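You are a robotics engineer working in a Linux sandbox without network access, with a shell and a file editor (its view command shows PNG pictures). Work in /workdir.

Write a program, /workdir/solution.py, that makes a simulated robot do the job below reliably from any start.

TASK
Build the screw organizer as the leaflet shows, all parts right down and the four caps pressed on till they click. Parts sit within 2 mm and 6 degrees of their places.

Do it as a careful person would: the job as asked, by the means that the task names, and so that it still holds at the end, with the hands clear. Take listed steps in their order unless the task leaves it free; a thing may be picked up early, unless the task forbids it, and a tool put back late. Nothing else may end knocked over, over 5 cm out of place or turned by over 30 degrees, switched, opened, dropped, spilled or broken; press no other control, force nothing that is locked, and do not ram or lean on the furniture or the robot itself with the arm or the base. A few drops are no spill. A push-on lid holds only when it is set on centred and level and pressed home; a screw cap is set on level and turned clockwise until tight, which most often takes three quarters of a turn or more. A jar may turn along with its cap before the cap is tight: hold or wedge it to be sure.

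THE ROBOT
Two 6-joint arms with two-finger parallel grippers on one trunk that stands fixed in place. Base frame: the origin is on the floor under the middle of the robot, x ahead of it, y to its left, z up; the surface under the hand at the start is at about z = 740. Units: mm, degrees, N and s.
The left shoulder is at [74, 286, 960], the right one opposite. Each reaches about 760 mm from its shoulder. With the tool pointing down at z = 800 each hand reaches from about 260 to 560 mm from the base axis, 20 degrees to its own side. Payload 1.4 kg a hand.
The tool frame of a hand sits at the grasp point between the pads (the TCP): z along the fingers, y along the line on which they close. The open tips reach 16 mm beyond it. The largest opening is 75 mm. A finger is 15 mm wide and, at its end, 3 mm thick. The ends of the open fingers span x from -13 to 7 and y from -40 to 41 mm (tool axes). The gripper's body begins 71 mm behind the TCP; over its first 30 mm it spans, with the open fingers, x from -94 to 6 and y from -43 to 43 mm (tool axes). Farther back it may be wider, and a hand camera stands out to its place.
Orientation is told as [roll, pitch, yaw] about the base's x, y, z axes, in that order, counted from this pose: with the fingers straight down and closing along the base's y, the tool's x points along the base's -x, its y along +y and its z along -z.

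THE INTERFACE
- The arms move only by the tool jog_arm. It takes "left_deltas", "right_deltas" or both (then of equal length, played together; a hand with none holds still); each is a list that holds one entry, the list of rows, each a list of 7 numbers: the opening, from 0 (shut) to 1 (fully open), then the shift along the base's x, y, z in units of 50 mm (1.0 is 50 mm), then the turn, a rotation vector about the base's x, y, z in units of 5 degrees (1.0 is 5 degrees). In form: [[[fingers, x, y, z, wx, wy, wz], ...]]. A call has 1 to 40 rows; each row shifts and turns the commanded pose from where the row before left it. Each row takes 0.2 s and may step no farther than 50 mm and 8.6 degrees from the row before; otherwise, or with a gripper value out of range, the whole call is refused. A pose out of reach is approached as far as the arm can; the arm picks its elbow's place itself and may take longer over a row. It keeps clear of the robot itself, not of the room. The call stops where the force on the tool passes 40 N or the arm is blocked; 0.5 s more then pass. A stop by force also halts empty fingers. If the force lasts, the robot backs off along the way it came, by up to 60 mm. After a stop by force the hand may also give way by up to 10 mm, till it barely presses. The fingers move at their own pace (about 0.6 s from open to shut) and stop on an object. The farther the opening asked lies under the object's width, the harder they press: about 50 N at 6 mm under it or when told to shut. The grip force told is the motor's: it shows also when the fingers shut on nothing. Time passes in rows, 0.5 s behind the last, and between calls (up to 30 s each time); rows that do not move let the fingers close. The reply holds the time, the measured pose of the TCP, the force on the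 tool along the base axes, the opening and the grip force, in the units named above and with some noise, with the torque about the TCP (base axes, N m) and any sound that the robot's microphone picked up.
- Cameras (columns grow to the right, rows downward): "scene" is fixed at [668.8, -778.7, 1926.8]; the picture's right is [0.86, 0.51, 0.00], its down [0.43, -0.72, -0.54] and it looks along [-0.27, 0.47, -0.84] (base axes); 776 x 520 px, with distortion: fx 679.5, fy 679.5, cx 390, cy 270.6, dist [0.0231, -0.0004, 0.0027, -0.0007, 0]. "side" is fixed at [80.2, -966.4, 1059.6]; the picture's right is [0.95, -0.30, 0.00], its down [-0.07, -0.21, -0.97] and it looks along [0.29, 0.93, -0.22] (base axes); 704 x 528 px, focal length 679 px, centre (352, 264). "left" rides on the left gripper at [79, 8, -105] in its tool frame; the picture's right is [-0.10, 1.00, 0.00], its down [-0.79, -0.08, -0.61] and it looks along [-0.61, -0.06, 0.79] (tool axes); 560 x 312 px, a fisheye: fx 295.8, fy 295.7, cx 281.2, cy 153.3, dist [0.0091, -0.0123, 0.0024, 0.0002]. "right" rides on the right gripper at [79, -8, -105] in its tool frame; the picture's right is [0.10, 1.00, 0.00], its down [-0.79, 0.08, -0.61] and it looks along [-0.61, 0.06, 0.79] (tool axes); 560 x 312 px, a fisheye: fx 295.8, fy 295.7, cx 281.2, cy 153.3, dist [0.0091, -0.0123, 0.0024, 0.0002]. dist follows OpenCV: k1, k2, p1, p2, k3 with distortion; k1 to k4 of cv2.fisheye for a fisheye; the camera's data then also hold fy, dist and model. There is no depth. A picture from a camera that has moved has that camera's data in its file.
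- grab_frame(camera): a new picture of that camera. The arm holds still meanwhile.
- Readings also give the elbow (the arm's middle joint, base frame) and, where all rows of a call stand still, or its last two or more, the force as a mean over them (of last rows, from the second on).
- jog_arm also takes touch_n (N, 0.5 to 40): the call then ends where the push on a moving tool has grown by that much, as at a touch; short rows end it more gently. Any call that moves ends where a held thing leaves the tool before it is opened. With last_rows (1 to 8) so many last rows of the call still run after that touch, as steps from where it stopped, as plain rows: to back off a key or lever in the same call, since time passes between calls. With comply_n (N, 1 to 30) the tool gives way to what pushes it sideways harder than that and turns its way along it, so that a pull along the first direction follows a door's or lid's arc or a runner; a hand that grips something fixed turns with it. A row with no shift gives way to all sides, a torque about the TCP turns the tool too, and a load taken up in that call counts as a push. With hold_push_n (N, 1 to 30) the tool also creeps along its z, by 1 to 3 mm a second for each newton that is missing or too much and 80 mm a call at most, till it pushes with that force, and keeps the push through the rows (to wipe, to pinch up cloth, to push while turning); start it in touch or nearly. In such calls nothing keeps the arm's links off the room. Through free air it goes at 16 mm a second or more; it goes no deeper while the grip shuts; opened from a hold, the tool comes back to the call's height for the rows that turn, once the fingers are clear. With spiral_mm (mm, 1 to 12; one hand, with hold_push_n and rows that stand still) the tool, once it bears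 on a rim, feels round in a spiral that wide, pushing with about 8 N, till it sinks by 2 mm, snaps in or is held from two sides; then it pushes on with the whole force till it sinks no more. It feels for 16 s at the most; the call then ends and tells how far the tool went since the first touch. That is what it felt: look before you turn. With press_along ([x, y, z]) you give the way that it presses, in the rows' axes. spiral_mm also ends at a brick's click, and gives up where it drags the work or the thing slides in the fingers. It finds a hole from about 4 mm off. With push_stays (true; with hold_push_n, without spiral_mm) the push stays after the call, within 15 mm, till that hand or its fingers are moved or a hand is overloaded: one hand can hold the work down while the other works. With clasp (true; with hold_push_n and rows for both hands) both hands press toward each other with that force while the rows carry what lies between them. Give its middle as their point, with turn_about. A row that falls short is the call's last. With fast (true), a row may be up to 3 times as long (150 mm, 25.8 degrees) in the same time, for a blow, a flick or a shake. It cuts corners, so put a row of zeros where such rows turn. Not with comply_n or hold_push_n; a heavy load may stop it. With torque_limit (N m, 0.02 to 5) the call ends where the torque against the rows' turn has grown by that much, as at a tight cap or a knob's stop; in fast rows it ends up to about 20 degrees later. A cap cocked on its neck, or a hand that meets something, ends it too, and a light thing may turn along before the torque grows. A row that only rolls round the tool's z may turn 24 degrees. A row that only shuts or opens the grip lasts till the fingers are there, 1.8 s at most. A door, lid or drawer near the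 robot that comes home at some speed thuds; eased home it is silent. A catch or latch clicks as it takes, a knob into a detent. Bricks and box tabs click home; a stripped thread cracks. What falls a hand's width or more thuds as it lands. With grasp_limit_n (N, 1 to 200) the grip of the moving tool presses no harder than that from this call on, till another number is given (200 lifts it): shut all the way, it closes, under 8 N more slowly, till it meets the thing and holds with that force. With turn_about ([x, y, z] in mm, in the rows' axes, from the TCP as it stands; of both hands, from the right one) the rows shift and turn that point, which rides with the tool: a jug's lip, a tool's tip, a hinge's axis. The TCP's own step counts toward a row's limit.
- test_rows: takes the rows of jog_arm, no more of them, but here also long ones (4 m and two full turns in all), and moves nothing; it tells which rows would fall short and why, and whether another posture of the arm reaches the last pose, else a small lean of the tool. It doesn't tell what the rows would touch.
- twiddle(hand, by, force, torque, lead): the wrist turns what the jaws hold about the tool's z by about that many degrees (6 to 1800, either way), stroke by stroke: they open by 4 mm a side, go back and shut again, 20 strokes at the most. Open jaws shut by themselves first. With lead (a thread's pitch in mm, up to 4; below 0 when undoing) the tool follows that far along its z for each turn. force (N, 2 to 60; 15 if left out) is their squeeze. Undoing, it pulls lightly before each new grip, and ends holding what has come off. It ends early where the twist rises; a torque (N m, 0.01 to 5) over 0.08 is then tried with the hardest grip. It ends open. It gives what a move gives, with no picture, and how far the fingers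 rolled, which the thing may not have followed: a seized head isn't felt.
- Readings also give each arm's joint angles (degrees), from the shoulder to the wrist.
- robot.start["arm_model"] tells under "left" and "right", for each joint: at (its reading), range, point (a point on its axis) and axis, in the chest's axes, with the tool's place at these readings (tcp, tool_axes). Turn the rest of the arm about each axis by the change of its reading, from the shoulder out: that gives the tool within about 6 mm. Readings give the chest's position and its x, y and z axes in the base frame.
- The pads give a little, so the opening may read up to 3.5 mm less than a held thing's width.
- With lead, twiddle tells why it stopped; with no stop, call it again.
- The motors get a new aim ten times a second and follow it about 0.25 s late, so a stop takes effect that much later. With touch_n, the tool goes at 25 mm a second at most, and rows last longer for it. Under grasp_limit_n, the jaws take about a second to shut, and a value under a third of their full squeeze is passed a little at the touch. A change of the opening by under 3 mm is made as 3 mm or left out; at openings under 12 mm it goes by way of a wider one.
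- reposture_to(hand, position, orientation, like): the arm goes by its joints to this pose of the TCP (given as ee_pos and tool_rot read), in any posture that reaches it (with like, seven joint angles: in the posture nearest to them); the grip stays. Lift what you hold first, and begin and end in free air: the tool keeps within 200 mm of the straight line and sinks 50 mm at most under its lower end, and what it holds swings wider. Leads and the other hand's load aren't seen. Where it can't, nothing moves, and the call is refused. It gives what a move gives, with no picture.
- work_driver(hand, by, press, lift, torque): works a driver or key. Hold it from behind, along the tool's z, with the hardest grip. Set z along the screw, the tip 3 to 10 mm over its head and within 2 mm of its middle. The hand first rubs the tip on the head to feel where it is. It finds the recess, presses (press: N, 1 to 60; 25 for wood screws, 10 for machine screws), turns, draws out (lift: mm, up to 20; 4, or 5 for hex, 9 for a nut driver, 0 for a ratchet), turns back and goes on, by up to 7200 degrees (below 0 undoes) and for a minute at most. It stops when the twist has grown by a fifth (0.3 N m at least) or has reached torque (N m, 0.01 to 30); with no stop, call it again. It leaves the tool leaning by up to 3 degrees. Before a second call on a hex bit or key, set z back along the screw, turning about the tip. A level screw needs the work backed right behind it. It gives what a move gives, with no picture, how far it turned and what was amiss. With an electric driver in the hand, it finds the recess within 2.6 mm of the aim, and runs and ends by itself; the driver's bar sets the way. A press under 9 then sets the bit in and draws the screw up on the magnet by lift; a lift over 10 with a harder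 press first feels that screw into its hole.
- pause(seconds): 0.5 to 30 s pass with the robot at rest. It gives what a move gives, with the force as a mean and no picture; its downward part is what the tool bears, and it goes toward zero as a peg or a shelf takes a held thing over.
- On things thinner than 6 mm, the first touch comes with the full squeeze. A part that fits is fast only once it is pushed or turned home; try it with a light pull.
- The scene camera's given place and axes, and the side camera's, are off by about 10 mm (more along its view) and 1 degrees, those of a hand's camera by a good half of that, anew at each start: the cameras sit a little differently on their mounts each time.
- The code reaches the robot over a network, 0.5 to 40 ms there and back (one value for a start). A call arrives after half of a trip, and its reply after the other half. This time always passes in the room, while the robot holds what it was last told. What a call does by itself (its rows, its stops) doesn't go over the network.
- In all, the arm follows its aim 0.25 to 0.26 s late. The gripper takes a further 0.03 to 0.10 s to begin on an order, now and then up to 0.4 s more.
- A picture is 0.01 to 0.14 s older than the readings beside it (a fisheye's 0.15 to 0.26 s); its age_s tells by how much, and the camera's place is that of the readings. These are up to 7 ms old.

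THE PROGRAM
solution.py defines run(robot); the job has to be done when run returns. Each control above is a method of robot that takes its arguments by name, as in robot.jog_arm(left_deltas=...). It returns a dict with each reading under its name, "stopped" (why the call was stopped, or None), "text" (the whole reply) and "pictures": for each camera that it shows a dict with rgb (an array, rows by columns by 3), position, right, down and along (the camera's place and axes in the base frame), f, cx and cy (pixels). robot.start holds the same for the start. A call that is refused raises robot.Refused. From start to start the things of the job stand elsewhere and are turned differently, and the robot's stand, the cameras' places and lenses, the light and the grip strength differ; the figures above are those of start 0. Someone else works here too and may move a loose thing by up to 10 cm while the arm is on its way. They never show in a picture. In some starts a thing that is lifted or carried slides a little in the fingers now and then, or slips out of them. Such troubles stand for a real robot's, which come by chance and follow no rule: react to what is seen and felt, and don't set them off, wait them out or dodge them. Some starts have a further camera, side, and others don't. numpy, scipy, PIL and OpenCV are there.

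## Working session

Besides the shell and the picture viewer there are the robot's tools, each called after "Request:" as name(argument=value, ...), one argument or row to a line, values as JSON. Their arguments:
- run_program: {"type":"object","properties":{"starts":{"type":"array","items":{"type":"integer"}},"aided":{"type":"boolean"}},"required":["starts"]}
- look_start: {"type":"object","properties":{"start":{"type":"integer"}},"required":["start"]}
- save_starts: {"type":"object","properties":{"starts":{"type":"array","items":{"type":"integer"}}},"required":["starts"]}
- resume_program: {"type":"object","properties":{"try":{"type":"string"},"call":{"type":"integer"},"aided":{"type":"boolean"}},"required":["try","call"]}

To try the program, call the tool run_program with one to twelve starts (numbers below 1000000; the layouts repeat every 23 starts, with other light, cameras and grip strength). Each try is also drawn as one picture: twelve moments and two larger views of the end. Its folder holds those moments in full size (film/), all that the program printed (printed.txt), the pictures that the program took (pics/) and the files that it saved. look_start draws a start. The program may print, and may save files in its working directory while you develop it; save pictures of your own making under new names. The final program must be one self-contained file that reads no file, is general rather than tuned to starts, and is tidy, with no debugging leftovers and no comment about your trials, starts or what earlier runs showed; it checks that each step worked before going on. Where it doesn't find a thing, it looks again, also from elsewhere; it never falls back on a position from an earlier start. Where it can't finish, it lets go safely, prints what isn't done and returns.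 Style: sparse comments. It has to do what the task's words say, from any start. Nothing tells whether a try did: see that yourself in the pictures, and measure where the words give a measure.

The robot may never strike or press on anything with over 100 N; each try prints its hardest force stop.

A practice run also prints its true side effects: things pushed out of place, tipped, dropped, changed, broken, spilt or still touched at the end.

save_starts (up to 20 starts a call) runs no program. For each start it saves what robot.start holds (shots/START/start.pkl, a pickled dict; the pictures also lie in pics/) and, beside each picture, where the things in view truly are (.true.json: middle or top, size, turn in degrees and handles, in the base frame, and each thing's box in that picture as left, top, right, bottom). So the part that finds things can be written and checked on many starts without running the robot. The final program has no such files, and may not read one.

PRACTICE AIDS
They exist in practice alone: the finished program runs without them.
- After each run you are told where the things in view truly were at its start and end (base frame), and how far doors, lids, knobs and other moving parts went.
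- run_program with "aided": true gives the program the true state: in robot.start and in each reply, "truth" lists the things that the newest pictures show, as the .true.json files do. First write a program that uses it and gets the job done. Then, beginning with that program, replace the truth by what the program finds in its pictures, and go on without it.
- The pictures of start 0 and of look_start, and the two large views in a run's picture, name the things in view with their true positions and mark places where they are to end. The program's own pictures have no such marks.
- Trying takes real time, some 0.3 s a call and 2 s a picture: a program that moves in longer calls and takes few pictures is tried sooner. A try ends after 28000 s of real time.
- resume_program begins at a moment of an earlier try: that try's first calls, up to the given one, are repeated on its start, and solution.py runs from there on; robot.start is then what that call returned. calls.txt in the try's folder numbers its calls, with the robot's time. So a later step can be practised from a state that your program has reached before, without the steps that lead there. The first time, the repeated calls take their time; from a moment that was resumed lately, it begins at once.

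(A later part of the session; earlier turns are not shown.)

```bash
cd /workdir; cat src/d_arm.py src/h_plan.py
```

```text
# ---------------------------------------------------------------- arm kinematics

SHOULDER, UPPER, FORE, KINK, WRIST = 20.0, 264.0, 252.2, 13.76 * DEG, 74.0
TCP_IN_WRIST = np.array([44.0, 0, 166.2])
TABLE_HEIGHT = 740


class Chain:
    """Six joints: swing, shoulder, elbow, wrist pitch, wrist lean and tool roll (radians, robot's base frame)."""

    def __init__(self, model, chest, side):
        self.root = np.array([*np.add(model['point'][0], chest)[:2], model['point'][1][2] + chest[2]])
        self.sign, self.zero = np.array([side, 1, 1, 1, side, side]), np.array([0, 0, 0, 0, 90, 0])
        ends = (np.delete(np.array(model['range']), 2, 0).T - self.zero) * self.sign * DEG
        self.low, self.high = ends.min(0), ends.max(0)
        self.low[4], self.high[4] = -84 * DEG, 84 * DEG

    def links(self, q, stretch=np.zeros(6)):
        """Frames of the upper arm, the forearm, the wrist and the tool."""
        a, b, c, d, e, f = np.moveaxis(np.asarray(q) / DEG, -1, 0)
        upper = pose(self.root) @ turn(Z, a) @ shift(X, SHOULDER + stretch[..., 0]) @ turn(Y, b)
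        fore = upper @ shift(Z, UPPER + stretch[..., 1]) @ turn(Y, c - KINK / DEG)
        wrist = fore @ shift(Z, FORE + stretch[..., 2]) @ turn(Y, d + KINK / DEG) @ pose(WRIST * Z + stretch[..., 3:])
        return upper, fore, wrist, wrist @ turn(X, e) @ turn(Z, f) @ pose(TCP_IN_WRIST)

    def tool(self, q):
        return self.links(q)[3]

    def solve(self, T):
        R = T[..., :3, :3]
        w = T[..., :3, 3] - R @ TCP_IN_WRIST - self.root
        swing = np.arctan2(w[..., 1], w[..., 0])
        c, s = np.cos(swing)[..., None], np.sin(swing)[..., None]
        out, across, up = c * R[..., 0, :] + s * R[..., 1, :], c * R[..., 1, :] - s * R[..., 0, :], R[..., 2, :]
        pitch = np.arctan2(out[..., 2], up[..., 2]) % (2 * np.pi)
        r, z = norm(w[..., :2]) - SHOULDER - WRIST * np.sin(pitch), w[..., 2] - WRIST * np.cos(pitch)
        bend = np.arccos(np.clip((r * r + z * z - UPPER ** 2 - FORE ** 2) / (2 * UPPER * FORE), -1, 1))
        shoulder = np.arctan2(r, z) - np.arctan2(FORE * np.sin(bend), UPPER + FORE * np.cos(bend))
        return np.stack([swing, shoulder, bend + KINK, pitch - shoulder - bend - KINK,
                         -np.arcsin(np.clip(across[..., 2], -1, 1)), np.arctan2(across[..., 0], across[..., 1])], -1)

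    def room(self, q):
        """Degrees left to the nearest joint limit or to a nearly straight elbow."""
        return np.minimum(np.minimum(q - self.low, self.high - q).min(-1), (q[..., 2] - KINK - 10 * DEG) / 2) / DEG

    @staticmethod
    def load(q):
        """About what gravity puts on each joint, in N m."""
        pitch = q[..., 1:4].sum(-1)
        wrist = np.sin(pitch) * (1.05 + 0.71 * np.cos(q[..., 4]))
        elbow = wrist + 5.7 * np.sin(q[..., 1] + q[..., 2] - KINK)
        none = np.zeros_like(pitch)
        return np.stack([none, elbow + 9.45 * np.sin(q[..., 1]), elbow, wrist, 0.71 * np.sin(q[..., 4]) * np.cos(pitch), none], -1)


def read_pose(reply, hand):
    T = pose(reply[hand + '_ee_pos'])
    T[:3, :3] = Rotation.from_euler('xyz', reply[hand + '_tool_rot'], degrees=True).as_matrix() * [-1, 1, -1]
    return T


class Calibration:
    """A Kalman filter for all that sets the true arm off from its readings, fed by its own camera.

    The rows of x: the stand, joint zeros, sag, play taken up by gravity, link lengths, the camera's mount,
    and joint errors that hold only near the present posture.
    """

    def __init__(self, chain, mount):
        self.chain, self.nominal_mount = chain, mount
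        self.kit = pose([450, 0, TABLE_HEIGHT])
        lengths, angles = np.ones(6), np.full(6, DEG)
        both = np.r_[lengths[:3], angles[:3]]
        self.x = np.array([both * [0, 0, 0, 0, -.6, 0], 0 * angles, angles * [0, .055, .025, .08, .02, 0],
                           angles * [0, 0, 0, .16, .14, 0], 0 * lengths, 0 * both, 0 * angles])
        self.sd = np.array([both * [20, 20, 3, .4, .6, 1.2], angles * [.01, .7, .7, 2.2, 2.2, 2.6],
                            angles * [0, .03, .03, .08, .06, 0], angles * [0, 0, 0, .08, .08, 0], lengths,
                            both * [6, 6, 7, .6, .6, .7], angles * [.04, .03, .03, .08, .1, .06]])
        self.P = np.diag(self.sd.ravel() ** 2)

    def _offsets(self, q, x):
        load = self.chain.load(q)
        return x[..., 1, :] + x[..., 2, :] * load + x[..., 3, :] * np.tanh(5 * load) + x[..., 6, :]

    def _stand(self, x):
        root = pose(self.chain.root)
        return inv(self.kit) @ nudge(root, x[..., 0, :]) @ inv(root)

    def links(self, q, x=None):
        x = self.x if x is None else x
        stand = self._stand(x)
        return [stand @ T for T in self.chain.links(q + self._offsets(q, x), x[..., 4, :])]

    def tool(self, q):
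        return self.links(q)[3]

    def mount(self, x=None):
        return nudge(self.nominal_mount, (self.x if x is None else x)[..., 5, :])

    def rough(self, T):
        """Joint angles for tool poses, good to a millimetre or two."""
        q = self.chain.solve(inv(self._stand(self.x)) @ T)
        return q - self._offsets(q, self.x)

    def solve(self, T):
        aim, q = T, self.rough(T)
        for _ in range(3):
            aim = nudge(aim, gap(T, self.tool(q)))
            q = self.rough(aim)
        return q

    def predict(self, measure):
        """A pose as a function of the state: its value, covariance and Jacobian."""
        steps = np.maximum(self.sd.ravel(), 1e-6) * 1e-3
        poses = measure(self.x + np.vstack([0 * steps, np.diag(steps)]).reshape(-1, *self.x.shape))
        J = (gap(poses[1:], poses[0]) / steps[:, None]).T
        cov = J @ self.P @ J.T
        return poses[0], cov + np.diag(np.diag(cov)) * 0.05 ** 2 + spread(0.12, 0.02), J

    def update(self, T, cov, J, fit):
        pull = np.linalg.inv(cov)
        gain = self.P @ J.T @ pull
        self.x = self.x + (gain @ gap(fit.T, T)).reshape(self.x.shape)
        self.P = self.P - gain @ (cov - fit.cov) @ gain.T
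        self.P = (self.P + self.P.T) / 2

    def drift(self, travel):
        keep = np.ones_like(self.x)
        keep[6] = 0.9 * np.exp(-abs(travel) / (8 * DEG))
        self.x = self.x * keep
        keep = keep.ravel()
        self.P = self.P * np.outer(keep, keep) + np.diag((1 - keep ** 2) * self.sd.ravel() ** 2)


# ---------------------------------------------------------------- driving one arm

PLAY = np.array([.18, .07, .035, .05, .1, .08]) * DEG
FRICTION = np.array([.34, .18, .9, .75, .75, .7]) * DEG
FRICTION_PER_LOAD = np.array([0, .115, 0, 0, 0, 0]) * DEG
BIAS = np.array([0, -.17, -.14, 0, 0, 0]) * DEG
BIAS_PER_LOAD = np.array([0, 0, 0, 0, -.5, 0]) * DEG
LAG = np.array([.06, .06, .06, .18, .14, .14])
PULSE_YIELD = np.array([.4, .55, .55, .5, .55, .5])
PULSE_SCATTER = np.array([.1, .22, .22, .07, .06, .06]) * DEG
STIFFNESS = np.array([80, 80, 80, 10, 10, 10])
ROW_S, ROW_MM, ROW_DEG = 0.2, 48, 8.3


class Arm:
    """Joint-space control through jog_arm.

    read is what the motors tell, q the links' angles behind the play, and aim what was commanded. To move a
    joint, its aim is set past its friction; at rest the aim lies where friction holds the joint fast.
    """

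    def __init__(self, robot, hand):
        start = robot.start
        self.robot, self.hand, self.side = robot, hand, 1 if hand == 'left' else -1
        self.chain = Chain(start['arm_model'][hand], start['chest position'], -self.side)
        self.lens = View(start['pictures'][hand])
        self.model = Calibration(self.chain, inv(read_pose(start, hand)) @ self.lens.told)
        self.read = self._motors(start)
        self.q, self.aim = self.read.copy(), self.read.copy()
        self.bias, self.friction = BIAS.copy(), FRICTION.copy()
        self.opening = self.asked = min(start[hand + '_opening'], FULL_OPEN)
        self.part = self.grip = self.width = self.other = None
        self.text, self.stopped, self.aim_known = '', None, True

    @property
    def tool(self):
        return self.model.tool(self.q)

    def bodies(self):
        links = self.model.links(self.q)
        opening = self.opening if self.part is None else self.width
        return gripper(links[3], opening, FINGER_SEEN) + [Body(s, T) for s, T in zip(LINKS, links)]

    def points(self, q, opening):
        """Points on the fingers, on the rest of the hand with the wrist, and on the arm, at postures q."""
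        upper, fore, wrist, tool = self.model.links(q)
        return (move(tool, finger_points(opening)),
                np.concatenate([move(tool, PALM.skin(12)), move(wrist, LINKS[2].skin(24))], -2),
                np.concatenate([move(upper, LINKS[0].skin(36)), move(fore, LINKS[1].skin(36))], -2))

    def _motors(self, reply):
        """The motors' angles that agree best with the rounded pose and joint readings."""
        T = read_pose(reply, self.hand)
        q = self.chain.solve(T)
        joints = (np.delete(reply[self.hand + '_joint angles'], 2) - self.chain.zero) * self.chain.sign * DEG
        J = slopes(lambda q: gap(self.chain.tool(q), T) / np.repeat([1, DEG], 3), q) * DEG
        return q + np.linalg.solve(J.T @ J + np.eye(6), np.clip(joints - q, -0.3 * DEG, 0.3 * DEG))

    def take(self, read, path=()):
        """Takes a new reading, reached by way of the given motor angles."""
        before = self.q
        for row in [*path, read]:
            self.q = np.clip(self.q, row - PLAY, row + PLAY)
        self.read = read
        if len(path):
            self.model.drift(self.q - before)
        if self.part is not None:
            self.part.T = self.tool @ self.grip

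    def _lead(self, q, way):
        """How far the aim lies from the motors' angles q while they move that way, or rest (way 0)."""
        load = self.chain.load(q)
        return self.bias + BIAS_PER_LOAD * load + way * (self.friction + FRICTION_PER_LOAD * abs(load))

    def _learn(self, missing, way, rate):
        missing = np.clip(missing, -0.6 * DEG, 0.6 * DEG) * rate
        self.bias = np.clip(self.bias + 0.7 * missing, BIAS - DEG, BIAS + DEG)
        self.friction = np.clip(self.friction + 0.3 * missing * way, 0.65 * FRICTION - 0.1 * DEG, FRICTION + 0.4 * DEG)

    def send(self, aims, **options):
        """Commands a list of joint aims, one to a row, splitting rows that are too long. Gives the new reading."""
        rows, last = [], self.aim
        for aim in np.clip(aims, self.chain.low + 0.01, self.chain.high - 0.01):
            mm, degrees = apart(self.chain.tool(aim), self.chain.tool(last))
            n = int(max(mm / ROW_MM, degrees / ROW_DEG)) + 1
            rows += list(last + np.outer(np.arange(1, n + 1) / n, aim - last))
            last = aim
        self.text, self.stopped = '', None
        for k in range(0, len(rows), 40):
            poses = self.chain.tool(np.array([self.aim] + rows[k:k + 40]))
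            steps = gap(poses[1:], poses[:-1]) / np.repeat([50, 5 * DEG], 3)
            deltas = [[[float(self.asked / FULL_OPEN), *step] for step in steps.tolist()]]
            reply = self.robot.jog_arm(**{self.hand + '_deltas': deltas}, **options)
            self.aim = rows[k:k + 40][-1]
            self.text += reply['text']
            if reply['stopped'] or 'short by' in reply['text']:
                self.stopped, self.aim_known = reply['stopped'] or 'out of reach', False
                self.aim = self._motors(reply)
                note('STOP', self.hand, [l for l in reply['text'].split('\n') if not l.startswith(('left_', 'right_', 'chest'))])
                break
        for arm in (self, self.other):
            arm.opening = reply[arm.hand + '_opening']
        self.force = np.array(reply.get(self.hand + '_mean force', reply[self.hand + '_ft_force']))
        self.other.take(self.other._motors(reply))
        return self._motors(reply)

    def regain(self):
        """After a stop, the robot's aim is not the one that was sent; in free air it is set anew."""
        T = self.chain.tool(self.read)
        angles = Rotation.from_matrix(T[:3, :3] * [-1, 1, -1]).as_euler('xyz', degrees=True)
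        try:
            reply = self.robot.reposture_to(hand=self.hand, position=T[:3, 3].tolist(), orientation=angles.tolist())
        except self.robot.Refused:
            return
        self.aim, self.aim_known, self.bias = self.read, True, BIAS.copy()
        self.take(self._motors(reply))

    def follow(self, path, free=True, **options):
        """Moves the links along joint angles, one to a row. Unless free, the tool may meet something."""
        path = np.where(abs(np.asarray(path) - self.q).max(0) < 0.1 * DEG, self.q, path)
        steps = np.diff(np.vstack([self.q, path]), axis=0)
        ways = np.array(list(itertools.accumulate(np.sign(steps.round(7)), lambda old, new: np.where(new, new, old))))
        motors = np.where(ways, path + ways * PLAY, self.read)
        aims = motors + self._lead(path, ways) + LAG / ROW_S * np.vstack([steps[1:] + steps[:-1], 0 * steps[:1]]) / 2
        far = abs(motors - self.read).max(0) > 0.6 * DEG
        read = self.send([*aims, aims[-1], aims[-1]] + [motors[-1] + self._lead(path[-1], 0)] * free, **options)
        far &= free and not self.stopped
        self._learn(far * (motors[-1] - read), ways[-1], 0.45)
        self.take(read, np.where(far, motors + read - motors[-1], read))
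        return not self.stopped

    def travel(self, waypoints, **options):
        """A smooth move through joint waypoints."""
        dense = interpolate([self.q, *waypoints], 1.0)
        tool = self.chain.tool(dense)
        mm, degrees = apart(tool[1:], tool[:-1])
        rows = np.r_[0, np.cumsum(np.max([mm / 40, degrees / 7.5, abs(np.diff(dense, axis=0)).max(1) / (9 * DEG)], 0))]
        return self.follow(resample(dense, rows, ease(int(rows[-1] + 2.5)) * rows[-1]), **options)

    def line(self, T, speed=50, free=True):
        """A straight move of the tool to the pose T."""
        d = gap(T, self.tool)
        n = int(max(norm(d[:3]) / speed, norm(d[3:]) / DEG / 15) / ROW_S + 2.5)
        return self.follow(self.model.solve(nudge(self.tool, np.outer(ease(n), d))), free)

    def pulse(self, step):
        """A small step of some joints, by a short push past their friction."""
        way, before = np.sign(step), self.read
        wanted = np.where(way, self.q + step + way * PLAY - before, 0)
        push = before + self._lead(before, way) + wanted / PULSE_YIELD
        read = self.send([push, push, before + wanted + self._lead(before, 0)])
        stuck = (read - before) * way < 0.03 * DEG
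        self._learn(abs(way) * (wanted + before - read) / PULSE_YIELD + stuck * way * 0.15 * DEG, way, 0.55)
        self.take(read, [read])

    def trim(self, errors, tries=8):
        """Small steps of as few joints as will do, until all errors(tool pose) are under 1."""
        for _ in range(tries):
            error = errors(self.tool)
            if abs(error).max() < 1:
                return True
            A, options = slopes(lambda q: errors(self.model.tool(q)), self.q), []
            for use in grid(*[(0, 1)] * 6)[1:]:
                step = -np.linalg.solve((A * use).T @ (A * use) + np.eye(6) / DEG ** 2, (A * use).T @ error)
                scatter = norm(A.T) * use * (PULSE_SCATTER + 0.2 * abs(step))
                options.append((norm(A @ step + error) ** 2 + scatter @ scatter, step))
            step = min(options, key=lambda option: option[0])[1]
            if abs(step).max() > 0.9 * DEG:
                self.follow(self.q + np.outer(ease(3), step))
            else:
                self.pulse(step)
            note('   trim', error, step / DEG)
            if self.stopped:
                break
        return abs(errors(self.tool)).max() < 1

    def press(self, force, point, rows=3):
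        """Pushes with a force through a point, by setting the aim as far off as the joints' springs need."""
        local = move(inv(self.tool), point)
        give = slopes(lambda q: move(self.model.tool(q), local[None])[:, 0], self.q).T @ force / 1000 / STIFFNESS
        aim = self.read + give + self._lead(self.read, np.clip(give / (0.5 * DEG), -1, 1))
        self.take(self.send([*(self.aim + np.outer(np.arange(1, rows + 1) / rows, aim - self.aim)), aim, aim]))

    def rest(self, rows=1):
        aim = self.read + self._lead(self.read, 0)
        self.take(self.send(self.aim + np.outer(np.arange(1, rows + 1) / rows, aim - self.aim)))

    def set_fingers(self, opening, **options):
        self.asked = float(np.clip(opening, 0, FULL_OPEN))
        self.take(self.send([self.aim] * 2, **options))


def slopes(function, q):
    values = function(q + np.vstack([np.zeros(6), np.eye(6) * 1e-4]))
    return (values[1:] - values[0]).T / 1e-4


def ease(n):
    """Fractions of a move at the ends of n rows, slow at the start and slower at the end."""
    speed = np.minimum(np.minimum((np.arange(n) + 1) / 2, (np.arange(n, 0, -1) - 0.4) / 2.6), 1)
    return np.cumsum(speed) / speed.sum()


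def resample(path, marks, at):
    return np.stack([np.interp(at, marks, column) for column in np.transpose(path)], 1)


def interpolate(waypoints, degrees):
    lengths = abs(np.diff(waypoints, axis=0)).max(1) / DEG + 1e-6
    marks = np.r_[0, np.cumsum(lengths)]
    return resample(waypoints, marks, np.union1d(np.arange(0, marks[-1], degrees), marks))


# ---------------------------------------------------------------- choosing grasps

NEVER = 1000.0
SPREAD = 16


def leaned(kind, T, degrees):
    """A standing panel's pose, leaning over its lower edge."""
    foot = shift(Z, kind.solid.low[2] * np.sign(T[2, 2]))
    return T @ foot @ turn(X, degrees) @ inv(foot)


class Reach:
    """What each grasp costs one arm with the part resting at T, if the hand comes from above and leaves by lift.

    A standing panel may lean a little where the arm does not get there otherwise.
    """

    def __init__(self, arm, kind, T, room, lift, slack=0):
        standing = bool(kind.stock) and abs(T[2, 2]) > 0.9
        leans = slack * np.array([0, -0.5, 0.5, -1, 1] if standing and slack else [0])
        poses = np.concatenate([leaned(kind, T, lean) @ kind.twins for lean in leans])
        costs = self._costs(arm, kind, poses, room, lift) + np.repeat(abs(leans) * 0.8, len(kind.twins))[:, None]
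        self.cost, self.poses = costs.min(0), poses[costs.argmin(0)]

    @staticmethod
    def _costs(arm, kind, poses, room, lift):
        G, widths, _ = kind.grasps
        tools, openings = products(poses, G), np.tile(np.minimum(widths + SPREAD, FULL_OPEN), len(poses))
        cost = np.full(len(tools), NEVER)
        i = np.flatnonzero((abs(tools[:, 2, 1]) < 0.42) & (tools[:, 2, 2] < 0.05) & (tools[:, 2, 3] > 5))
        q, raised = arm.model.rough(tools[i]), arm.model.rough(shift(Z, lift) @ tools[i])
        free = np.minimum(arm.chain.room(q), arm.chain.room(raised))
        ok = (free > 3) & (abs(q - raised).max(1) < 60 * DEG)
        for k in np.array_split(np.flatnonzero(ok), ok.sum() // 300 + 1):
            fingers, hand, limbs = arm.points(q[k], openings[i[k]])
            tight, loose = room.above(fingers, 2), room.above(fingers, 5)
            body = np.min([room.above(hand, 5), room.above(limbs, 18) - 10], 0)
            price = (8 / free[k] + 1.5 * np.exp(-np.maximum(tight, 0) / 2) + 0.6 * np.exp(-np.maximum(loose, 0) / 3)
                     + 2 * np.exp(-np.maximum(body, 0) / 5) + np.exp(-np.maximum(room.above(hand, 18), 0) / 10)
                     + 0.8 * (1 + tools[i[k], 2, 2]) + 12 * tools[i[k], 2, 1] ** 2)
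            cost[i[k]] = np.where((tight > 0.5) & (body > 3), price, NEVER)
        return cost.reshape(len(poses), -1)
```

```bash
cd /workdir; cat src/f_find.py src/g_room.py src/j_look.py
```

```text
# ---------------------------------------------------------------- finding loose parts

class Evidence:
    """How much each spot of some pictures speaks for a material where the known bodies show none of it."""

    def __init__(self, views, bodies, material):
        self.views, self.maps = views, []
        trust = np.array([2, 2, 2, 0.4, 0.4, 0.5, 1.2])
        trust[material] = 0
        for view in views:
            xs, ys = (np.arange(0.5, n, 2) for n in view.size)
            pixels = grid(ys, xs)[:, ::-1]
            hits, odds = view.hits(bodies, pixels), view.odds(pixels)
            wanted, expected = odds[:, material], odds[np.arange(len(odds)), hits.material]
            ratio = np.clip(np.log((wanted + 0.01) / (0.85 * expected + 0.15 * (1 - wanted) + 0.01)), -2, 2)
            ratio, depth, most = (np.float32(a).reshape(len(ys), -1) for a in (ratio, hits.depth, trust[hits.material]))
            self.maps.append((np.minimum(ratio, cv2.erode(most, np.ones((3, 3)))), cv2.erode(depth, np.ones((2, 2)))))

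    def _read(self, k, points):
        view, (ratio, depth) = self.views[k], self.maps[k]
        pixels = view.project(points)
        to = view.eye - points
        seen = view.shows(pixels) & (sample(depth, pixels / 2 - 0.25) > norm(to) - 5)
        return sample(ratio, pixels / 2 - 0.25) * seen, seen, to

    def at(self, points):
        """The mean over the pictures that show each point, less where they are few."""
        values, seen, _ = zip(*(self._read(k, points) for k in range(len(self.views))))
        return np.sum(values, 0) / (np.sum(seen, 0) + 1)

    def over(self, solid, poses, count=120):
        """The sum over the solid's outline at each pose, in square centimetres."""
        points, areas = solid.patches(count)
        points, areas = move(poses, points), areas @ np.swapaxes(poses[:, :3, :3], 1, 2)
        total = np.zeros(len(poses))
        for k, view in enumerate(self.views):
            if view.shows(view.project(poses[:1, :3, 3]), -40)[0]:
                value, _, to = self._read(k, points)
                total += (value * np.maximum((areas * unit(to)).sum(-1), 0)).sum(1) * (1 if view.fisheye else 0.5)
        return total / 100 + 2 * np.minimum(lowest(solid, poses) + 1, 0)


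def climb(score, poses, mm, degrees, rounds=9, keep=12, brood=14):
    """Random local search from the best of some poses."""
    values = score(poses)
    for size in np.geomspace(1, 0.15, rounds):
        best = np.argsort(-values)[:keep]
        steps = RANDOM.normal(size=(len(best) * brood, 6)) * np.repeat([mm, degrees * DEG], 3) * size
        young = nudge(np.repeat(poses[best], brood, 0), steps * (RANDOM.random(steps.shape) < 0.6))
        poses, values = np.concatenate([poses[best], young]), np.r_[values[best], score(young)]
    return poses[values.argmax()], values.max()


def lowest(solid, T):
    return move(T, solid.corners)[..., 2].min(-1)


def guesses(kind, spot, reach, n=900):
    """Poses in which a part may rest near a spot: on one of its sides, or leaning any way."""
    sides = np.concatenate([turn(X, (0, 0, 90, 180, 270)), turn(Y, (90, 270))])
    poses = turn(Z, RANDOM.uniform(0, 360, n)) @ sides[RANDOM.integers(len(sides), size=n)]
    poses[::3] = pose(w=RANDOM.normal(size=(n, 3))[::3] * 0.5) @ poses[::3]
    poses[:, 2, 3] = RANDOM.choice([0, 0, MAT_Z, MAT_Z, 18, BASE_Z], n) - lowest(kind.solid, poses)
    poses[:, :2, 3] = spot[:2] + RANDOM.normal(size=(n, 2)) * reach
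    return poses


def look_alikes(kind, T):
    """The poses that give a part nearly the same outline."""
    flips = [np.eye(4)] + [shift(Z, 2 * c[2]) @ turn(X, 180) for c in (kind.solid.adds[0].corners.mean(0), np.zeros(3))]
    if kind is POST:
        return T @ products(np.array(flips + [shift(Z, 8)]), turn(Z, (0, 90, 180, 270)))
    return T @ np.array(flips[:2])


def seeing(views, kind, T, count=6):
    """The pictures that show most of a part."""
    def gain(view):
        pixels = view.project(move(T, kind.solid.patches(30)[0]))
        return (view.shows(pixels) & (view.hits([], pixels).body < 0)).sum() * view.f[0] / norm(T[:3, 3] - view.eye)

    gains = np.array([gain(view) for view in views])
    return [views[k] for k in np.argsort(-gains)[:count] if gains[k] > 0.15 * gains.max()] or views[:1]


def levelled(T, degrees):
    """The pose with its most upright axis set upright, if that takes less than so many degrees."""
    k = abs(T[2, :3]).argmax()
    w = np.cross(T[:3, k] * np.sign(T[2, k]), Z)
    return nudge(T, np.r_[0, 0, 0, w]) if norm(w) < degrees * DEG else None


def fit_resting(kind, T, views, others, mm, degrees):
    """Fits a part that lies still, and takes it as level where it nearly is."""
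    near = min(norm(T[:3, 3] - view.eye) / view.f[0] for view in views)
    fit = fit_part(kind.solid, T, spread(mm, degrees), views, others, *stages_for(mm / near))
    level = levelled(fit.T, 25 if kind is CAP else 4)
    if level is not None:
        flat = fit_part(kind.solid, level, spread(1.2, (0.2, 0.2, 2)), views, others, (5, 3, 2.5))
        if flat.score > fit.score - 0.04 * fit.count:
            return flat
    return fit


def identify(kind, T, views, others, room, mm=1.5, degrees=5):
    """The best fit among the look-alikes of a pose; its lead is by how much it beats any that lies otherwise."""
    views, fits = seeing(views, kind, T), []
    for U in look_alikes(kind, T):
        U = shift(Z, max(-lowest(kind.solid, U), 0)) @ U
        fit = fit_resting(kind, U, views, others, mm, degrees)
        floating = room.above(move(fit.T, kind.solid.skin(4)), 2)
        fit.score -= 0.02 * fit.count * np.clip(max(floating, -lowest(kind.solid, fit.T)) - 2, 0, 8)
        fit.score -= 0.1 * fit.count * (kind is CAP and fit.T[2, 2] < 0)
        fits.append(fit)
    best = max(fits, key=lambda fit: fit.score)
    rivals = [fit.score for fit in fits if apart(fit.T @ kind.twins, best.T)[1].min() > 40]
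    best.lead = best.score - max(rivals, default=-np.inf)
    return best


def search(scene, views, missing, room):
    """Looks all over the table for parts of one material; gives those it finds their poses."""
    xs, ys = np.arange(-230, 290, 4), np.arange(-470, 471, 4)
    spots = grid(xs, ys, (5, 17, 30, 50))
    evidence = Evidence(views, scene.bodies(), missing[0].kind.material)
    heat = cv2.GaussianBlur(evidence.at(spots).reshape(len(xs), len(ys), -1), (0, 0), 1.3).ravel()
    for _ in range(len(missing) + 6):
        missing, k = [part for part in missing if part.T is None], heat.argmax()
        if not missing or heat[k] < 0.35:
            return
        found = {}
        for kind in ORDER:
            if any(part.kind is kind for part in missing):
                found[kind] = max((climb(lambda poses: evidence.over(kind.solid, poses),
                                         guesses(kind, spots[k], kind.solid.radius / 3), 4, 12) for _ in range(2)),
                                  key=lambda option: option[1])
        kind = max(found, key=lambda kind: found[kind][1])
        T, value = found[kind]
        heat[norm(spots[:, :2] - spots[k, :2]) < 15] = 0
        if value < 4:
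            continue
        fit = identify(kind, T, views, scene.bodies(), room)
        note(kind.name, spots[k], 'v', np.array([f[1] for f in found.values()]), 'q %.2f n %d lead %.0f' % (fit.quality, fit.count, fit.lead))
        if fit.quality > 0.35:
            next(part for part in missing if part.kind is kind).settle(fit, views)
            heat[kind.solid.holds(move(inv(fit.T), spots), 14)] = 0


# ---------------------------------------------------------------- moving without touching anything

class Room:
    """The height of all that stands on and round the table, on a millimetre grid, widened by several margins."""

    HALF = np.array([420, 600])

    def __init__(self, bodies, kit):
        self.kit = kit
        x, y = np.ogrid[-self.HALF[0]:self.HALF[0] + 1, -self.HALF[1]:self.HALF[1] + 1]
        beam = kit[0, 0] * x + kit[0, 1] * y + kit[0, 3] < 180
        leaflet = np.clip((x - 172) * 2, 0, 250) * (abs(y) < 250)
        height = np.float32(functools.reduce(np.maximum, [
            155 * beam, leaflet, 2000 * (x > 395), 165 * (y > 475), 70 * (y < -440)]))
        for body in bodies:
            for piece in body.solid.adds:
                corners = move(body.T, piece.corners)
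                cells = np.clip(np.round(corners[:, :2] + self.HALF), 0, 2 * self.HALF).astype(np.int32)
                low, high = cells.min(0), cells.max(0) + 1
                patch = np.zeros(high - low, np.float32)
                cv2.fillConvexPoly(patch, cv2.convexHull((cells - low)[:, ::-1].copy()), float(corners[:, 2].max()))
                area = height[low[0]:high[0], low[1]:high[1]]
                np.maximum(area, patch, out=area)
        self.maps = {r: cv2.dilate(height, cv2.getStructuringElement(cv2.MORPH_ELLIPSE if r < 6 else cv2.MORPH_RECT,
                                                                     (2 * r + 1,) * 2)) for r in (2, 5, 9, 18)}

    def above(self, points, margin):
        """How far the lowest of each set of points lies above what is within a margin of it."""
        cells = np.clip(points[..., :2] + self.HALF + 0.5, 0, 2 * self.HALF).astype(np.int32)
        return (points[..., 2] - self.maps[margin][cells[..., 0], cells[..., 1]]).min(-1)


class Mover:
    """Routes and viewpoints for the arms."""

    def __init__(self, scene):
        self.scene, self.rooms = scene, {}

    def room(self, *but):
        bodies = [b for b in self.scene.bodies(*but) if not getattr(b, 'held', False)]
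        key = np.round([b.T for b in bodies] + [self.scene.kit], 1).tobytes()
        if key not in self.rooms:
            self.rooms = {**dict(list(self.rooms.items())[-2:]), key: Room(bodies, self.scene.kit)}
        return self.rooms[key]

    @staticmethod
    def cloud(arm, q, opening=None):
        """Points on the fingers with what they hold, on the hand and on the arm."""
        fingers, hand, limbs = arm.points(q, arm.opening if opening is None else opening)
        if arm.part is not None:
            fingers = np.concatenate([fingers, move(arm.model.tool(q) @ arm.grip, arm.part.solid.skin(8))], -2)
        return fingers, hand, limbs

    def spare(self, arm, q, others=None):
        """Millimetres to spare beyond the margins for free travel, at each posture. others: the other arm's points."""
        fingers, hand, limbs = self.cloud(arm, q)
        room = self.room()
        near = np.concatenate([fingers[:, ::3], hand], 1)
        spare = np.min([room.above(fingers, 9) - 10, room.above(hand, 18) - 12, room.above(limbs, 18) - 15,
                        move(self.scene.kit, near)[..., 0].min(1) - 130], 0)
        if others is None:
            others = np.vstack(self.cloud(arm.other, arm.other.q))
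        ok = spare > -20
        spare[ok] = np.minimum(spare[ok], distance(np.concatenate([near, limbs], 1)[ok], others) - 32)
        return spare

    def route(self, arm, goal):
        """Joint waypoints to a posture, or None."""
        def raised(q, mm):
            return arm.model.rough(shift(Z, mm) @ arm.model.tool(q))

        def length(way):
            return norm(np.diff([arm.q, *way], axis=0) * [2, 2, 2, 1, 1, 0.6]).sum()

        ends = np.minimum(self.spare(arm, np.array([arm.q, goal])), 0)
        ups = [[[]] + [[raised(q, mm)] for mm in (50, 110)] for q in (arm.q, goal)]
        middles = [[]] + [[np.r_[swing, parked(arm)[1:4], q[4:] * k]] for q in (arm.q, goal) for k in (0, 1)
                          for swing in (arm.q[0], goal[0], parked(arm)[0])]
        ways = [a + m + b + [goal] for a in ups[0] for b in ups[1] for m in middles]
        ways.sort(key=length)
        wild = (arm.q + goal) / 2 + RANDOM.normal(size=(80, 6)) * 30 * DEG
        ways += sorted([ups[0][1] * (k % 2) + [q] + ups[1][1] * (k % 2) + [goal] for k, q in enumerate(wild)], key=length)
        for way in ways:
            if len(way) > 1 and arm.chain.room(np.array(way[:-1])).min() < 2:
                continue
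            path = interpolate([arm.q, *way], 1.5)
            gone = [np.r_[0, np.cumsum(abs(np.diff(p, axis=0)).max(1))] / DEG for p in (path, path[::-1])]
            least = np.minimum(np.where(gone[0] < 12, ends[0], 0), np.where(gone[1][::-1] < 12, ends[1], 0)) - 1.5
            if all((self.spare(arm, path[k::4]) > least[k::4]).all() for k in (1, 3, 0, 2) if k < len(path)):
                return way

    def go(self, arm, goal):
        if abs(goal - arm.q).max() < 0.3 * DEG:
            return
        way = self.route(arm, goal)
        if way is None and abs(arm.other.q - parked(arm.other)).max() > 5 * DEG:
            self.go_alone(arm.other, parked(arm.other))
            way = self.route(arm, goal)
        self._drive(arm, way)

    def go_alone(self, arm, goal):
        self._drive(arm, self.route(arm, goal))

    @staticmethod
    def _drive(arm, way):
        if way is None:
            raise Trouble(f'no free way for the {arm.hand} arm')
        if not arm.travel(way):
            raise Trouble(f'the {arm.hand} arm was stopped: {arm.stopped}')

    def park(self, arm):
        if abs(arm.q - parked(arm)).max() > 5 * DEG:
            self.go_alone(arm, parked(arm))

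    def vantages(self, arm, target, distances, elevations, cost, count, others=None):
        """Free postures from which the hand's camera looks at a point, cheapest first, with the camera's poses."""
        n = 6000
        up, around = RANDOM.uniform(*elevations, n) * DEG, RANDOM.uniform(0, 2 * np.pi, n)
        back = np.stack([np.cos(up) * np.cos(around), np.cos(up) * np.sin(around), np.sin(up)], 1)
        cameras = frame(RANDOM.normal(size=(n, 3)) - Z * 2 * np.cos(up)[:, None], -back,
                        target + back * RANDOM.uniform(*distances, (n, 1))) @ turn(X, -9)
        q = arm.model.rough(cameras @ inv(arm.model.mount()))
        ok = arm.chain.room(q) > 6
        q, cameras = q[ok], cameras[ok]
        order = np.argsort(cost(q, cameras) + norm(q - arm.q) * 0.15)
        found = []
        for k in range(0, min(len(order), 600), 40):
            found += list(order[k:k + 40][self.spare(arm, q[order[k:k + 40]], others) > 3])
            if len(found) >= count:
                break
        return q[found[:count]], cameras[found[:count]]


def distance(sets, others):
    """The least distance of each set of points from some others, up to 60 mm."""
    near = ((sets > others.min(0) - 60) & (sets < others.max(0) + 60)).all(-1)
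    gaps = np.full(near.shape, 60.0)
    if near.any():
        gaps[near] = np.minimum(cKDTree(others).query(sets[near], distance_upper_bound=60)[0], 60)
    return gaps.min(-1)


def parked(arm):
    return np.array([arm.side * 22, 0, 92, 72, 0, 0]) * DEG


# ---------------------------------------------------------------- looking round

class Looker:
    """Takes the hand cameras to where they see what is not yet known well enough."""

    SPOTS = grid(np.arange(-190, 191, 31.6), np.arange(-420, 421, 30), [25])

    def __init__(self, scene, mover):
        self.scene, self.mover = scene, mover

    def _clear(self, arm, cameras, points):
        """For each camera pose, how well it shows each point: 0 if out of view or behind the hand."""
        lens = arm.lens
        pixels = grid(*[np.arange(4, n, 8) for n in lens.size[::-1]])[:, ::-1]
        lens.T = shift(Z, 1000) @ arm.model.mount()
        mask = Hits(gripper(shift(Z, 1000), arm.opening, FINGER_SEEN), lens.eye, lens.rays(pixels)).body < 0
        mask = cv2.erode(np.float32(mask).reshape(-1, len(range(4, lens.size[0], 8))), np.ones((3, 3)))
        pixels = lens.project(points, cameras)
        sharp = np.minimum(300 / norm(points - cameras[:, None, :3, 3]), 1.1) ** 2
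        return sample(mask, pixels / 8 - 0.5) * lens.shows(pixels, 15) * sharp

    def _shown(self, arm, cameras):
        shown = self._clear(arm, cameras, self.SPOTS)
        for row, eye in zip(shown, cameras[:, :3, 3]):
            row *= Hits(self.scene.bodies(), eye, unit(self.SPOTS - eye)).depth > norm(self.SPOTS - eye) - 15
        return shown

    def sweep(self, arm, need, count):
        """Pictures that cover the arm's side of the table; need tells how much each spot still wants one."""
        views, own = [], np.clip(self.SPOTS[:, 1] * arm.side / 100 + 0.8, 0.1, 1)
        for _ in range(count):
            want = need * own
            options = [self.mover.vantages(arm, self.SPOTS[k], (230, 400), (40, 90), lambda q, cameras: RANDOM.random(len(q)), 10)
                       for k in RANDOM.choice(len(want), 5, p=want ** 2 / (want @ want))]
            q, cameras = (np.concatenate(column) for column in zip(*options))
            if not len(q):
                continue
            shown = self._shown(arm, cameras)
            kit = self._clear(arm, cameras, grid((-100, 0, 100), np.arange(-350, 351, 70), [20])).sum(1)
            k = np.argmax(shown @ want * np.minimum(kit / 8, 1) / (4 + norm(q - arm.q)))
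            self.mover.go(arm, q[k])
            view, = self.scene.shoot(arm)
            note('sweep', arm.hand, q[k] / DEG, 'err', (arm.q - q[k]) / DEG, 'q %.2f n %d' % (view.fit.quality, view.fit.count), view.placed)
            if view.placed:
                views.append(view)
                need *= 1 - 0.6 * shown[k]
                arm.asked = 0
        return views

    def find_missing(self, count=3):
        """Sweeps the table until every part is found."""
        scene, views, need = self.scene, [], np.ones(len(self.SPOTS))
        for _ in range(4):
            for arm in scene.arms:
                if arm.part is None:
                    views += self.sweep(arm, need, count)
                    self.mover.park(arm)
            views += scene.shoot(*scene.mounts)
            for material in (WALNUT, CHERRY, PINE):
                missing = [part for part in scene.parts if part.T is None and part.kind.material == material]
                if missing:
                    search(scene, views, missing, self.mover.room())
            for part in scene.parts:
                if part.T is not None and not part.certain:
                    self.inspect(part)
            if all(part.T is not None for part in scene.parts):
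                return
            count = 2

    def close_up(self, part, earlier):
        """A picture of a part from nearby and from a new side, by whichever free hand gets the better one."""
        spot, options = move(part.T, part.solid.centre), []
        points = move(part.T, part.solid.patches(30)[0])
        sides = unit(np.array([view.eye for view in earlier if view.fisheye] + [spot + Z]) - spot)

        def cost(q, cameras):
            to = cameras[:, :3, 3] - spot
            return norm(to) / 120 + 2 * (unit(to) @ sides.T).max(1) ** 3

        for arm in self.scene.arms:
            if arm.part is None:
                q, cameras = self.mover.vantages(arm, spot, (170 + part.solid.radius / 2, 380), (25, 75), cost, 25,
                                                 np.vstack(self.mover.cloud(arm.other, parked(arm.other))))
                for posture, price, eye in zip(q, cost(q, cameras), cameras[:, :3, 3]):
                    hits = Hits(self.scene.bodies(part), eye, unit(points - eye))
                    options.append((price + 4 * np.mean(hits.depth < norm(points - eye) - 2), arm, posture))
        if not options:
            return []
        _, arm, posture = min(options, key=lambda option: option[0])
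        self.mover.go(arm, posture)
        return [view for view in self.scene.shoot(arm) if view.placed]

    def inspect(self, part):
        """Looks closer until it is clear how a part lies; forgets it if it is not there."""
        fresh = []
        for _ in range(4):
            fresh += self.close_up(part, fresh + part.views[:1])
            if not fresh:
                continue
            views, others, kind = seeing(fresh + part.views, part.kind, part.T), self.scene.bodies(part), part.kind
            evidence = Evidence(views, others, kind.material)
            T, _ = climb(lambda poses: evidence.over(kind.solid, poses), guesses(kind, part.T[:3, 3], 8), 4, 12)
            fit = max((identify(kind, U, views, others, self.mover.room(part)) for U in (part.T, T)), key=lambda fit: fit.score)
            part.settle(fit, views)
            note('inspect', kind.name, fit.T[:3, 3], 'q %.2f n %d lead %.0f' % (fit.quality, fit.count, fit.lead))
            if part.certain:
                return
        if not fresh or fit.quality < 0.4:
            part.T = None
```

```bash
cd /workdir; cat build.py env.py tools.py dev/log.py dev/survey.py t38.py t39.py
```

```text
import sys,glob
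src=''.join(open(f).read() for f in sorted(glob.glob('/workdir/src/*.py')))
for extra in sys.argv[1:]: src+='\n\n'+open(f'/workdir/dev/{extra}.py').read()
open('/workdir/solution.py','w').write(src)
compile(src,'solution.py','exec'); print(len(src.splitlines()),'lines')
import os; os.environ['OMP_NUM_THREADS']='1'; os.environ['OPENBLAS_NUM_THREADS']='1'
import time,glob,sys
from tools import *
for f in sorted(glob.glob('/workdir/src/*.py')): exec(compile(open(f).read(),f,'exec'))
np.set_printoptions(precision=2,suppress=True,linewidth=170)
def kitc(s):
    t=truth(s); w=[o['centre'] for o in t if 'wall' in o['name'] or 'divider' in o['name']]
    C={0:(395,-120),9:(395,30),14:(395,30),17:(395,-20),2:(445,30),8:(445,30),3:(445,-70),6:(445,-70),11:(445,-20),13:(445,-20),21:(445,-120),7:(545,-220),10:(545,-220),20:(545,-220),22:(545,-120)}
    return np.array(C.get(s%23,(495,30)),float)
def kitT(s): return pose([*kitc(s),740])
def overlay(v,B,k=2,others=[],im=None):
    if im is None: im=cv2.resize(np.clip(v.smooth*1.3,0,255).astype(np.uint8),None,fx=k,fy=k,interpolation=cv2.INTER_CUBIC)
    o=Outline(v,B,others,v.eye,2,1.5)
    t,w=o.match(np.zeros(6),0.8)
    for u,ww in zip(o.pixels,w):
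        cv2.circle(im,tuple(np.round(((u+.5)*k-.5)*16).astype(int)),8,(0,255,0) if ww>.5 else (255,0,255),-1,cv2.LINE_AA,4)
    return im
def rp(f):
    p=json.load(open(f[:-4]+'.json')); p['rgb']=cv2.imread(f)[...,::-1].copy(); return p
class Fake:
    Refused=RuntimeError
    def __init__(s,start): s.start=start
class Replay:
    Refused=RuntimeError
    def __init__(s,folder,check=True):
        s.start,s.calls=pickle.load(open(folder+'/log.pkl','rb')); s.n=0; s.t=0
    def __getattr__(s,name):
        def call(**kw):
            n,k,r=s.calls[s.n]; s.n+=1
            assert n==name,(n,name,s.n)
            if isinstance(r,Exception): raise r
            r=dict(r); s.t=r.get('time_s',s.t)
            if r.get('pictures'): r['pictures']={k:{**p,'rgb':cv2.imdecode(p['rgb'],1)} for k,p in r['pictures'].items()}
            return r
        return call
VERB=[True]
def note(*a):
    if VERB[0]: print(*a)
import pickle, json, numpy as np, cv2
def load(s): return pickle.load(open(f'/workdir/shots/{s}/start.pkl','rb'))
def truth(s):
    out=[]
    for c in ['scene','right','left','side']:
        try: t=json.load(open(f'/workdir/shots/{s}/pics/000_{c}.true.json'))['things']
        except FileNotFoundError: continue
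        for o in t:
            if not any(o['name']==p['name'] and o['centre']==p['centre'] for p in out): out.append(o)
    return out
def save(name,rgb): cv2.imwrite('/workdir/v/'+name+'.png',np.ascontiguousarray(rgb[...,::-1]))
def zoom(rgb,x0,y0,x1,y1,k): return cv2.resize(rgb[y0:y1,x0:x1],None,fx=k,fy=k,interpolation=cv2.INTER_CUBIC)
def plot(name,panels,cols=3,w=330,h=220):
    "panels: (title,[(x,y,style),...]); style 0 dots, 1 line"
    rows=(len(panels)+cols-1)//cols; im=np.full((rows*h,cols*w,3),255,np.uint8); C=[(200,0,0),(0,0,220),(0,150,0),(200,120,0),(150,0,150),(0,150,150)]
    for k,(title,series) in enumerate(panels):
        ox,oy=k%cols*w,k//cols*h; xs=np.concatenate([np.asarray(s[0],float) for s in series]); ys=np.concatenate([np.asarray(s[1],float) for s in series])
        x0,x1,y0,y1=xs.min(),xs.max()+1e-9,ys.min(),ys.max()+1e-9
        f=lambda x,y:(int(ox+38+(x-x0)/(x1-x0)*(w-48)),int(oy+h-20-(y-y0)/(y1-y0)*(h-40)))
        def ticks(a,b):
            s=10**np.floor(np.log10((b-a)/3+1e-12)); s*=[m for m in (1,2,5,10) if (b-a)/(s*m)<7][0]; return np.arange(np.ceil(a/s)*s,b,s)
        for t in ticks(x0,x1): cv2.line(im,f(t,y0),f(t,y1),(225,)*3); cv2.putText(im,'%g'%round(t,3),(f(t,y0)[0]-8,oy+h-6),0,.33,(0,0,0))
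        for t in ticks(y0,y1): cv2.line(im,f(x0,t),f(x1,t),(225,)*3); cv2.putText(im,'%g'%round(t,3),(ox+2,f(x0,t)[1]+3),0,.33,(0,0,0))
        cv2.putText(im,title,(ox+40,oy+13),0,.42,(0,0,0))
        for j,(x,y,st) in enumerate(series):
            P=[f(a,b) for a,b in zip(x,y)]
            if st: cv2.polylines(im,[np.array(P)],False,C[j%6],1,cv2.LINE_AA)
            else:
                for p in P: cv2.circle(im,p,2,C[j%6],-1)
    save(name,im)
import pickle, time as _time
class Logged:
    def __init__(self, robot):
        self._r=robot; self.start=robot.start; self.Refused=robot.Refused; self.calls=[]; self.n=0
    def __getattr__(self, name):
        f=getattr(self._r,name)
        def call(**kw):
            try: r=f(**kw)
            except self.Refused as e:
                self.calls.append((name,kw,e)); raise
            self.calls.append((name,kw,r)); self.n+=1
            if 'time_s' in r: self.t=r['time_s']
            return r
        return call
    def dump(self):
        def slim(r):
            if isinstance(r,Exception): return RuntimeError(str(r))
            r=dict(r)
            if r.get('pictures'): r['pictures']={k:{**p,'rgb':cv2.imencode('.png',np.ascontiguousarray(p['rgb']))[1]} for k,p in r['pictures'].items()}
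            return r
        pickle.dump((self.start,[(n,k,slim(r)) for n,k,r in self.calls]),open('log.pkl','wb'))
_LOG=open('dev.txt','a',buffering=1)
def note(*a):
    with np.printoptions(precision=2,suppress=True,linewidth=200): print(*a,file=_LOG)
def run(robot):
    robot=Logged(robot); out=[]
    try:
        scene=Scene(robot); mover=Mover(scene); looker=Looker(scene,mover)
        scene.find_kit()
        for arm in scene.arms: mover.park(arm)
        looker.find_missing()
        print('found',sum(p.T is not None for p in scene.parts),sum(p.certain for p in scene.parts),robot.t)
        pickle.dump(([p.T for p in scene.parts],[(a.model.x,a.model.P,a.model.kit) for a in scene.arms]),open('found.pkl','wb'))
        arm=scene.arms[1]; arm.asked=30
        for x,y,tilt in ((0,-30,15),(-70,-100,0)):
            T=pose([x,y,130])@turn(Y,180-tilt); q=arm.model.solve(T)
            if arm.chain.room(q)<5: continue
            mover.go(arm,q)
            keys=np.array([[0,0,50.],[20,0,50],[-20,0,50]])
            for d in ((0,0,0),(0,0,-20),(0,0,-4),(0,0,-3),(.6,0,0),(0,.6,0),(-.6,0,0),(0,0,4),(0,0,-4)):
                T=pose(d)@T
                if norm(np.array(d))>1: arm.line(T,25)
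                errs=[]
                for k in range(5):
                    errs.append((move(arm.tool,keys)-move(T,keys))[0])
                    if arm.trim(T,keys,.25,1)<.25 : errs.append((move(arm.tool,keys)-move(T,keys))[0]); break
                note(d,*errs)
    finally: robot.dump()
from env import *
def world(s):
    sc=Scene(Fake(load(s))); K=kitT(s)
    for a in sc.arms: a.model.kit=K; a.model.x[0]=0
    t=truth(s); posts=[p for p in sc.parts if p.kind is POST]; caps=[p for p in sc.parts if p.kind is CAP]
    for o in t:
        c=np.array(o['centre'])-K[:3,3]; yaw=o['yaw']
        if 'corner post' in o['name']:
            p=posts.pop(); p.T=pose(c)@turn(Z,yaw)@(np.eye(4) if c[2]>30 else turn(Y,90)@turn(Z,90*RANDOM.integers(4))); p.info=o
        if 'cap' in o['name']:
            p=caps.pop(); p.info=o
            p.T=pose(c)@turn(Z,yaw)@turn(Y,o['tilt'])@shift(Z,3)
            p.T=shift(Z,max(0,-lowest(CAP.solid,p.T)))@p.T
    sc.parts=[p for p in sc.parts if p.T is not None]
    return sc
if __name__=='__main__':
  for s in (map(int,sys.argv[1:]) if sys.argv[1:] else range(23)):
    sc=world(s); mv=Mover(sc); out=[]; t0=time.time()
    for kind in ORDER:
        parts=[p for p in sc.parts if p.kind is kind]; gc=kind.grasps[2]
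        pick={(a,p):Reach(a,kind,p.T,mv.room(p),20,7).cost for a in sc.arms for p in parts}
        place={(a,k):Reach(a,kind,S,mv.room(*parts),kind.entry+8,4).cost for a in sc.arms for k,S in enumerate(kind.sites)}
        D=np.array([[min((pick[a,p]+place[a,k]+gc).min() for a in sc.arms) for k in range(len(kind.sites))] for p in parts])
        best=min(itertools.permutations(range(len(kind.sites)),len(parts)),key=lambda pm:sum(min(D[i,k],50) for i,k in enumerate(pm)))
        txt=''
        for i,k in enumerate(best):
            p=parts[i]; f=lambda tab,x:''.join(a.hand[0] for a in sc.arms if tab[a,x].min()<NEVER) or '-'
            txt+=' %.1f'%D[i,k] if D[i,k]<NEVER else ' [%s>%s %s]'%(f(pick,p),f(place,k),getattr(p,'info',{}).get('tilt',''))
        for i,k in enumerate(best): parts[i].T=kind.sites[k]
        out.append(txt)
    print(s,kitc(s).astype(int),' |'.join(out),flush=True)
from t38 import *
def why(arm,kind,T,room,lift,tag=''):
    G, widths, _ = kind.grasps
    tools, openings = T @ products(kind.twins, G), np.tile(np.minimum(widths + SPREAD, FULL_OPEN), len(kind.twins))
    i = np.flatnonzero((abs(tools[:, 2, 1]) < 0.42) & (tools[:, 2, 2] < 0.05) & (tools[:, 2, 3] > 5))
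    q, raised = arm.model.rough(tools[i]), arm.model.rough(shift(Z, lift) @ tools[i])
    f0=arm.chain.room(q); free = np.minimum(f0, arm.chain.room(raised)); ok=free>0
    s=f'{tag} {arm.hand[0]} ik {(f0>0).sum()} lift {ok.sum()} room {f0.max():.0f}'
    if ok.any():
        fingers, hand, limbs = arm.points(q[ok], openings[i][ok])
        m=np.array([room.above(fingers, 2),room.above(hand, 5), room.above(limbs, 18) - 10,free[ok]*2]).T
        k=np.argmax(np.minimum(m,10).sum(1)+np.minimum(m.min(1),10)); t=tools[i][ok][k]
        cells=np.clip(hand[k][:,:2]+room.HALF+.5,0,2*room.HALF).astype(int); w=(hand[k][:,2]-room.maps[5][cells[:,0],cells[:,1]]).argmin()
        s+=f' best {m[k].round()} q {(q[ok][k]/DEG).round()} tcp {t[:3,3].round()} z {t[:3,2]} camz {t[2,0]:.1f} w {openings[i][ok][k]} hit {hand[k][w].round()}'
    if ok.any() or f0.max()>-4: print(s)
def built(sc,upto):
    for kind in ORDER[:ORDER.index(upto)]:
        for p,S in zip([p for p in sc.parts if p.kind is kind],kind.sites): p.T=S
if __name__=='__main__':
  for s in (7,22):
    print(s)
    sc=world(s); mv=Mover(sc); built(sc,LONG_DIVIDER); ps=[p for p in sc.parts if p.kind is LONG_DIVIDER]; ps[0].T=None
    for lean in (-4,-7,-10,-13): why(sc.arms[1],LONG_DIVIDER,leaned(LONG_DIVIDER,ps[1].T,lean),mv.room(ps[1]),20,f'div {lean}')
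    sc=world(s); mv=Mover(sc); built(sc,LONG_WALL); ps=[p for p in sc.parts if p.kind is LONG_WALL]; ps[0].T=None
    for lean in (-4,-7,-10,-13):
        for a in sc.arms: why(a,LONG_WALL,leaned(LONG_WALL,ps[1].T,lean),mv.room(ps[1]),20,f'wall {lean}')
    for lean in (0,-2,-4,-6,-8): why(sc.arms[1],LONG_WALL,leaned(LONG_WALL,LONG_WALL.sites[1],lean),mv.room(ps[1]),62,f'site {lean}')
  for s,kind,j in ((4,POST,1),(6,POST,0),(7,POST,0),(7,POST,1),(10,POST,0),(19,POST,1),(22,POST,0),(17,POST,2),(6,CAP,1),(7,CAP,0),(11,CAP,0),(12,CAP,0),(13,CAP,0)):
    sc=world(s); mv=Mover(sc); p=[p for p in sc.parts if p.kind is kind][j]; print(s,kind.name,p.info['centre'],p.info['yaw'],p.info['tilt'],p.T[:3,3])
    for a in sc.arms: why(a,kind,p.T,mv.room(p),20)
```

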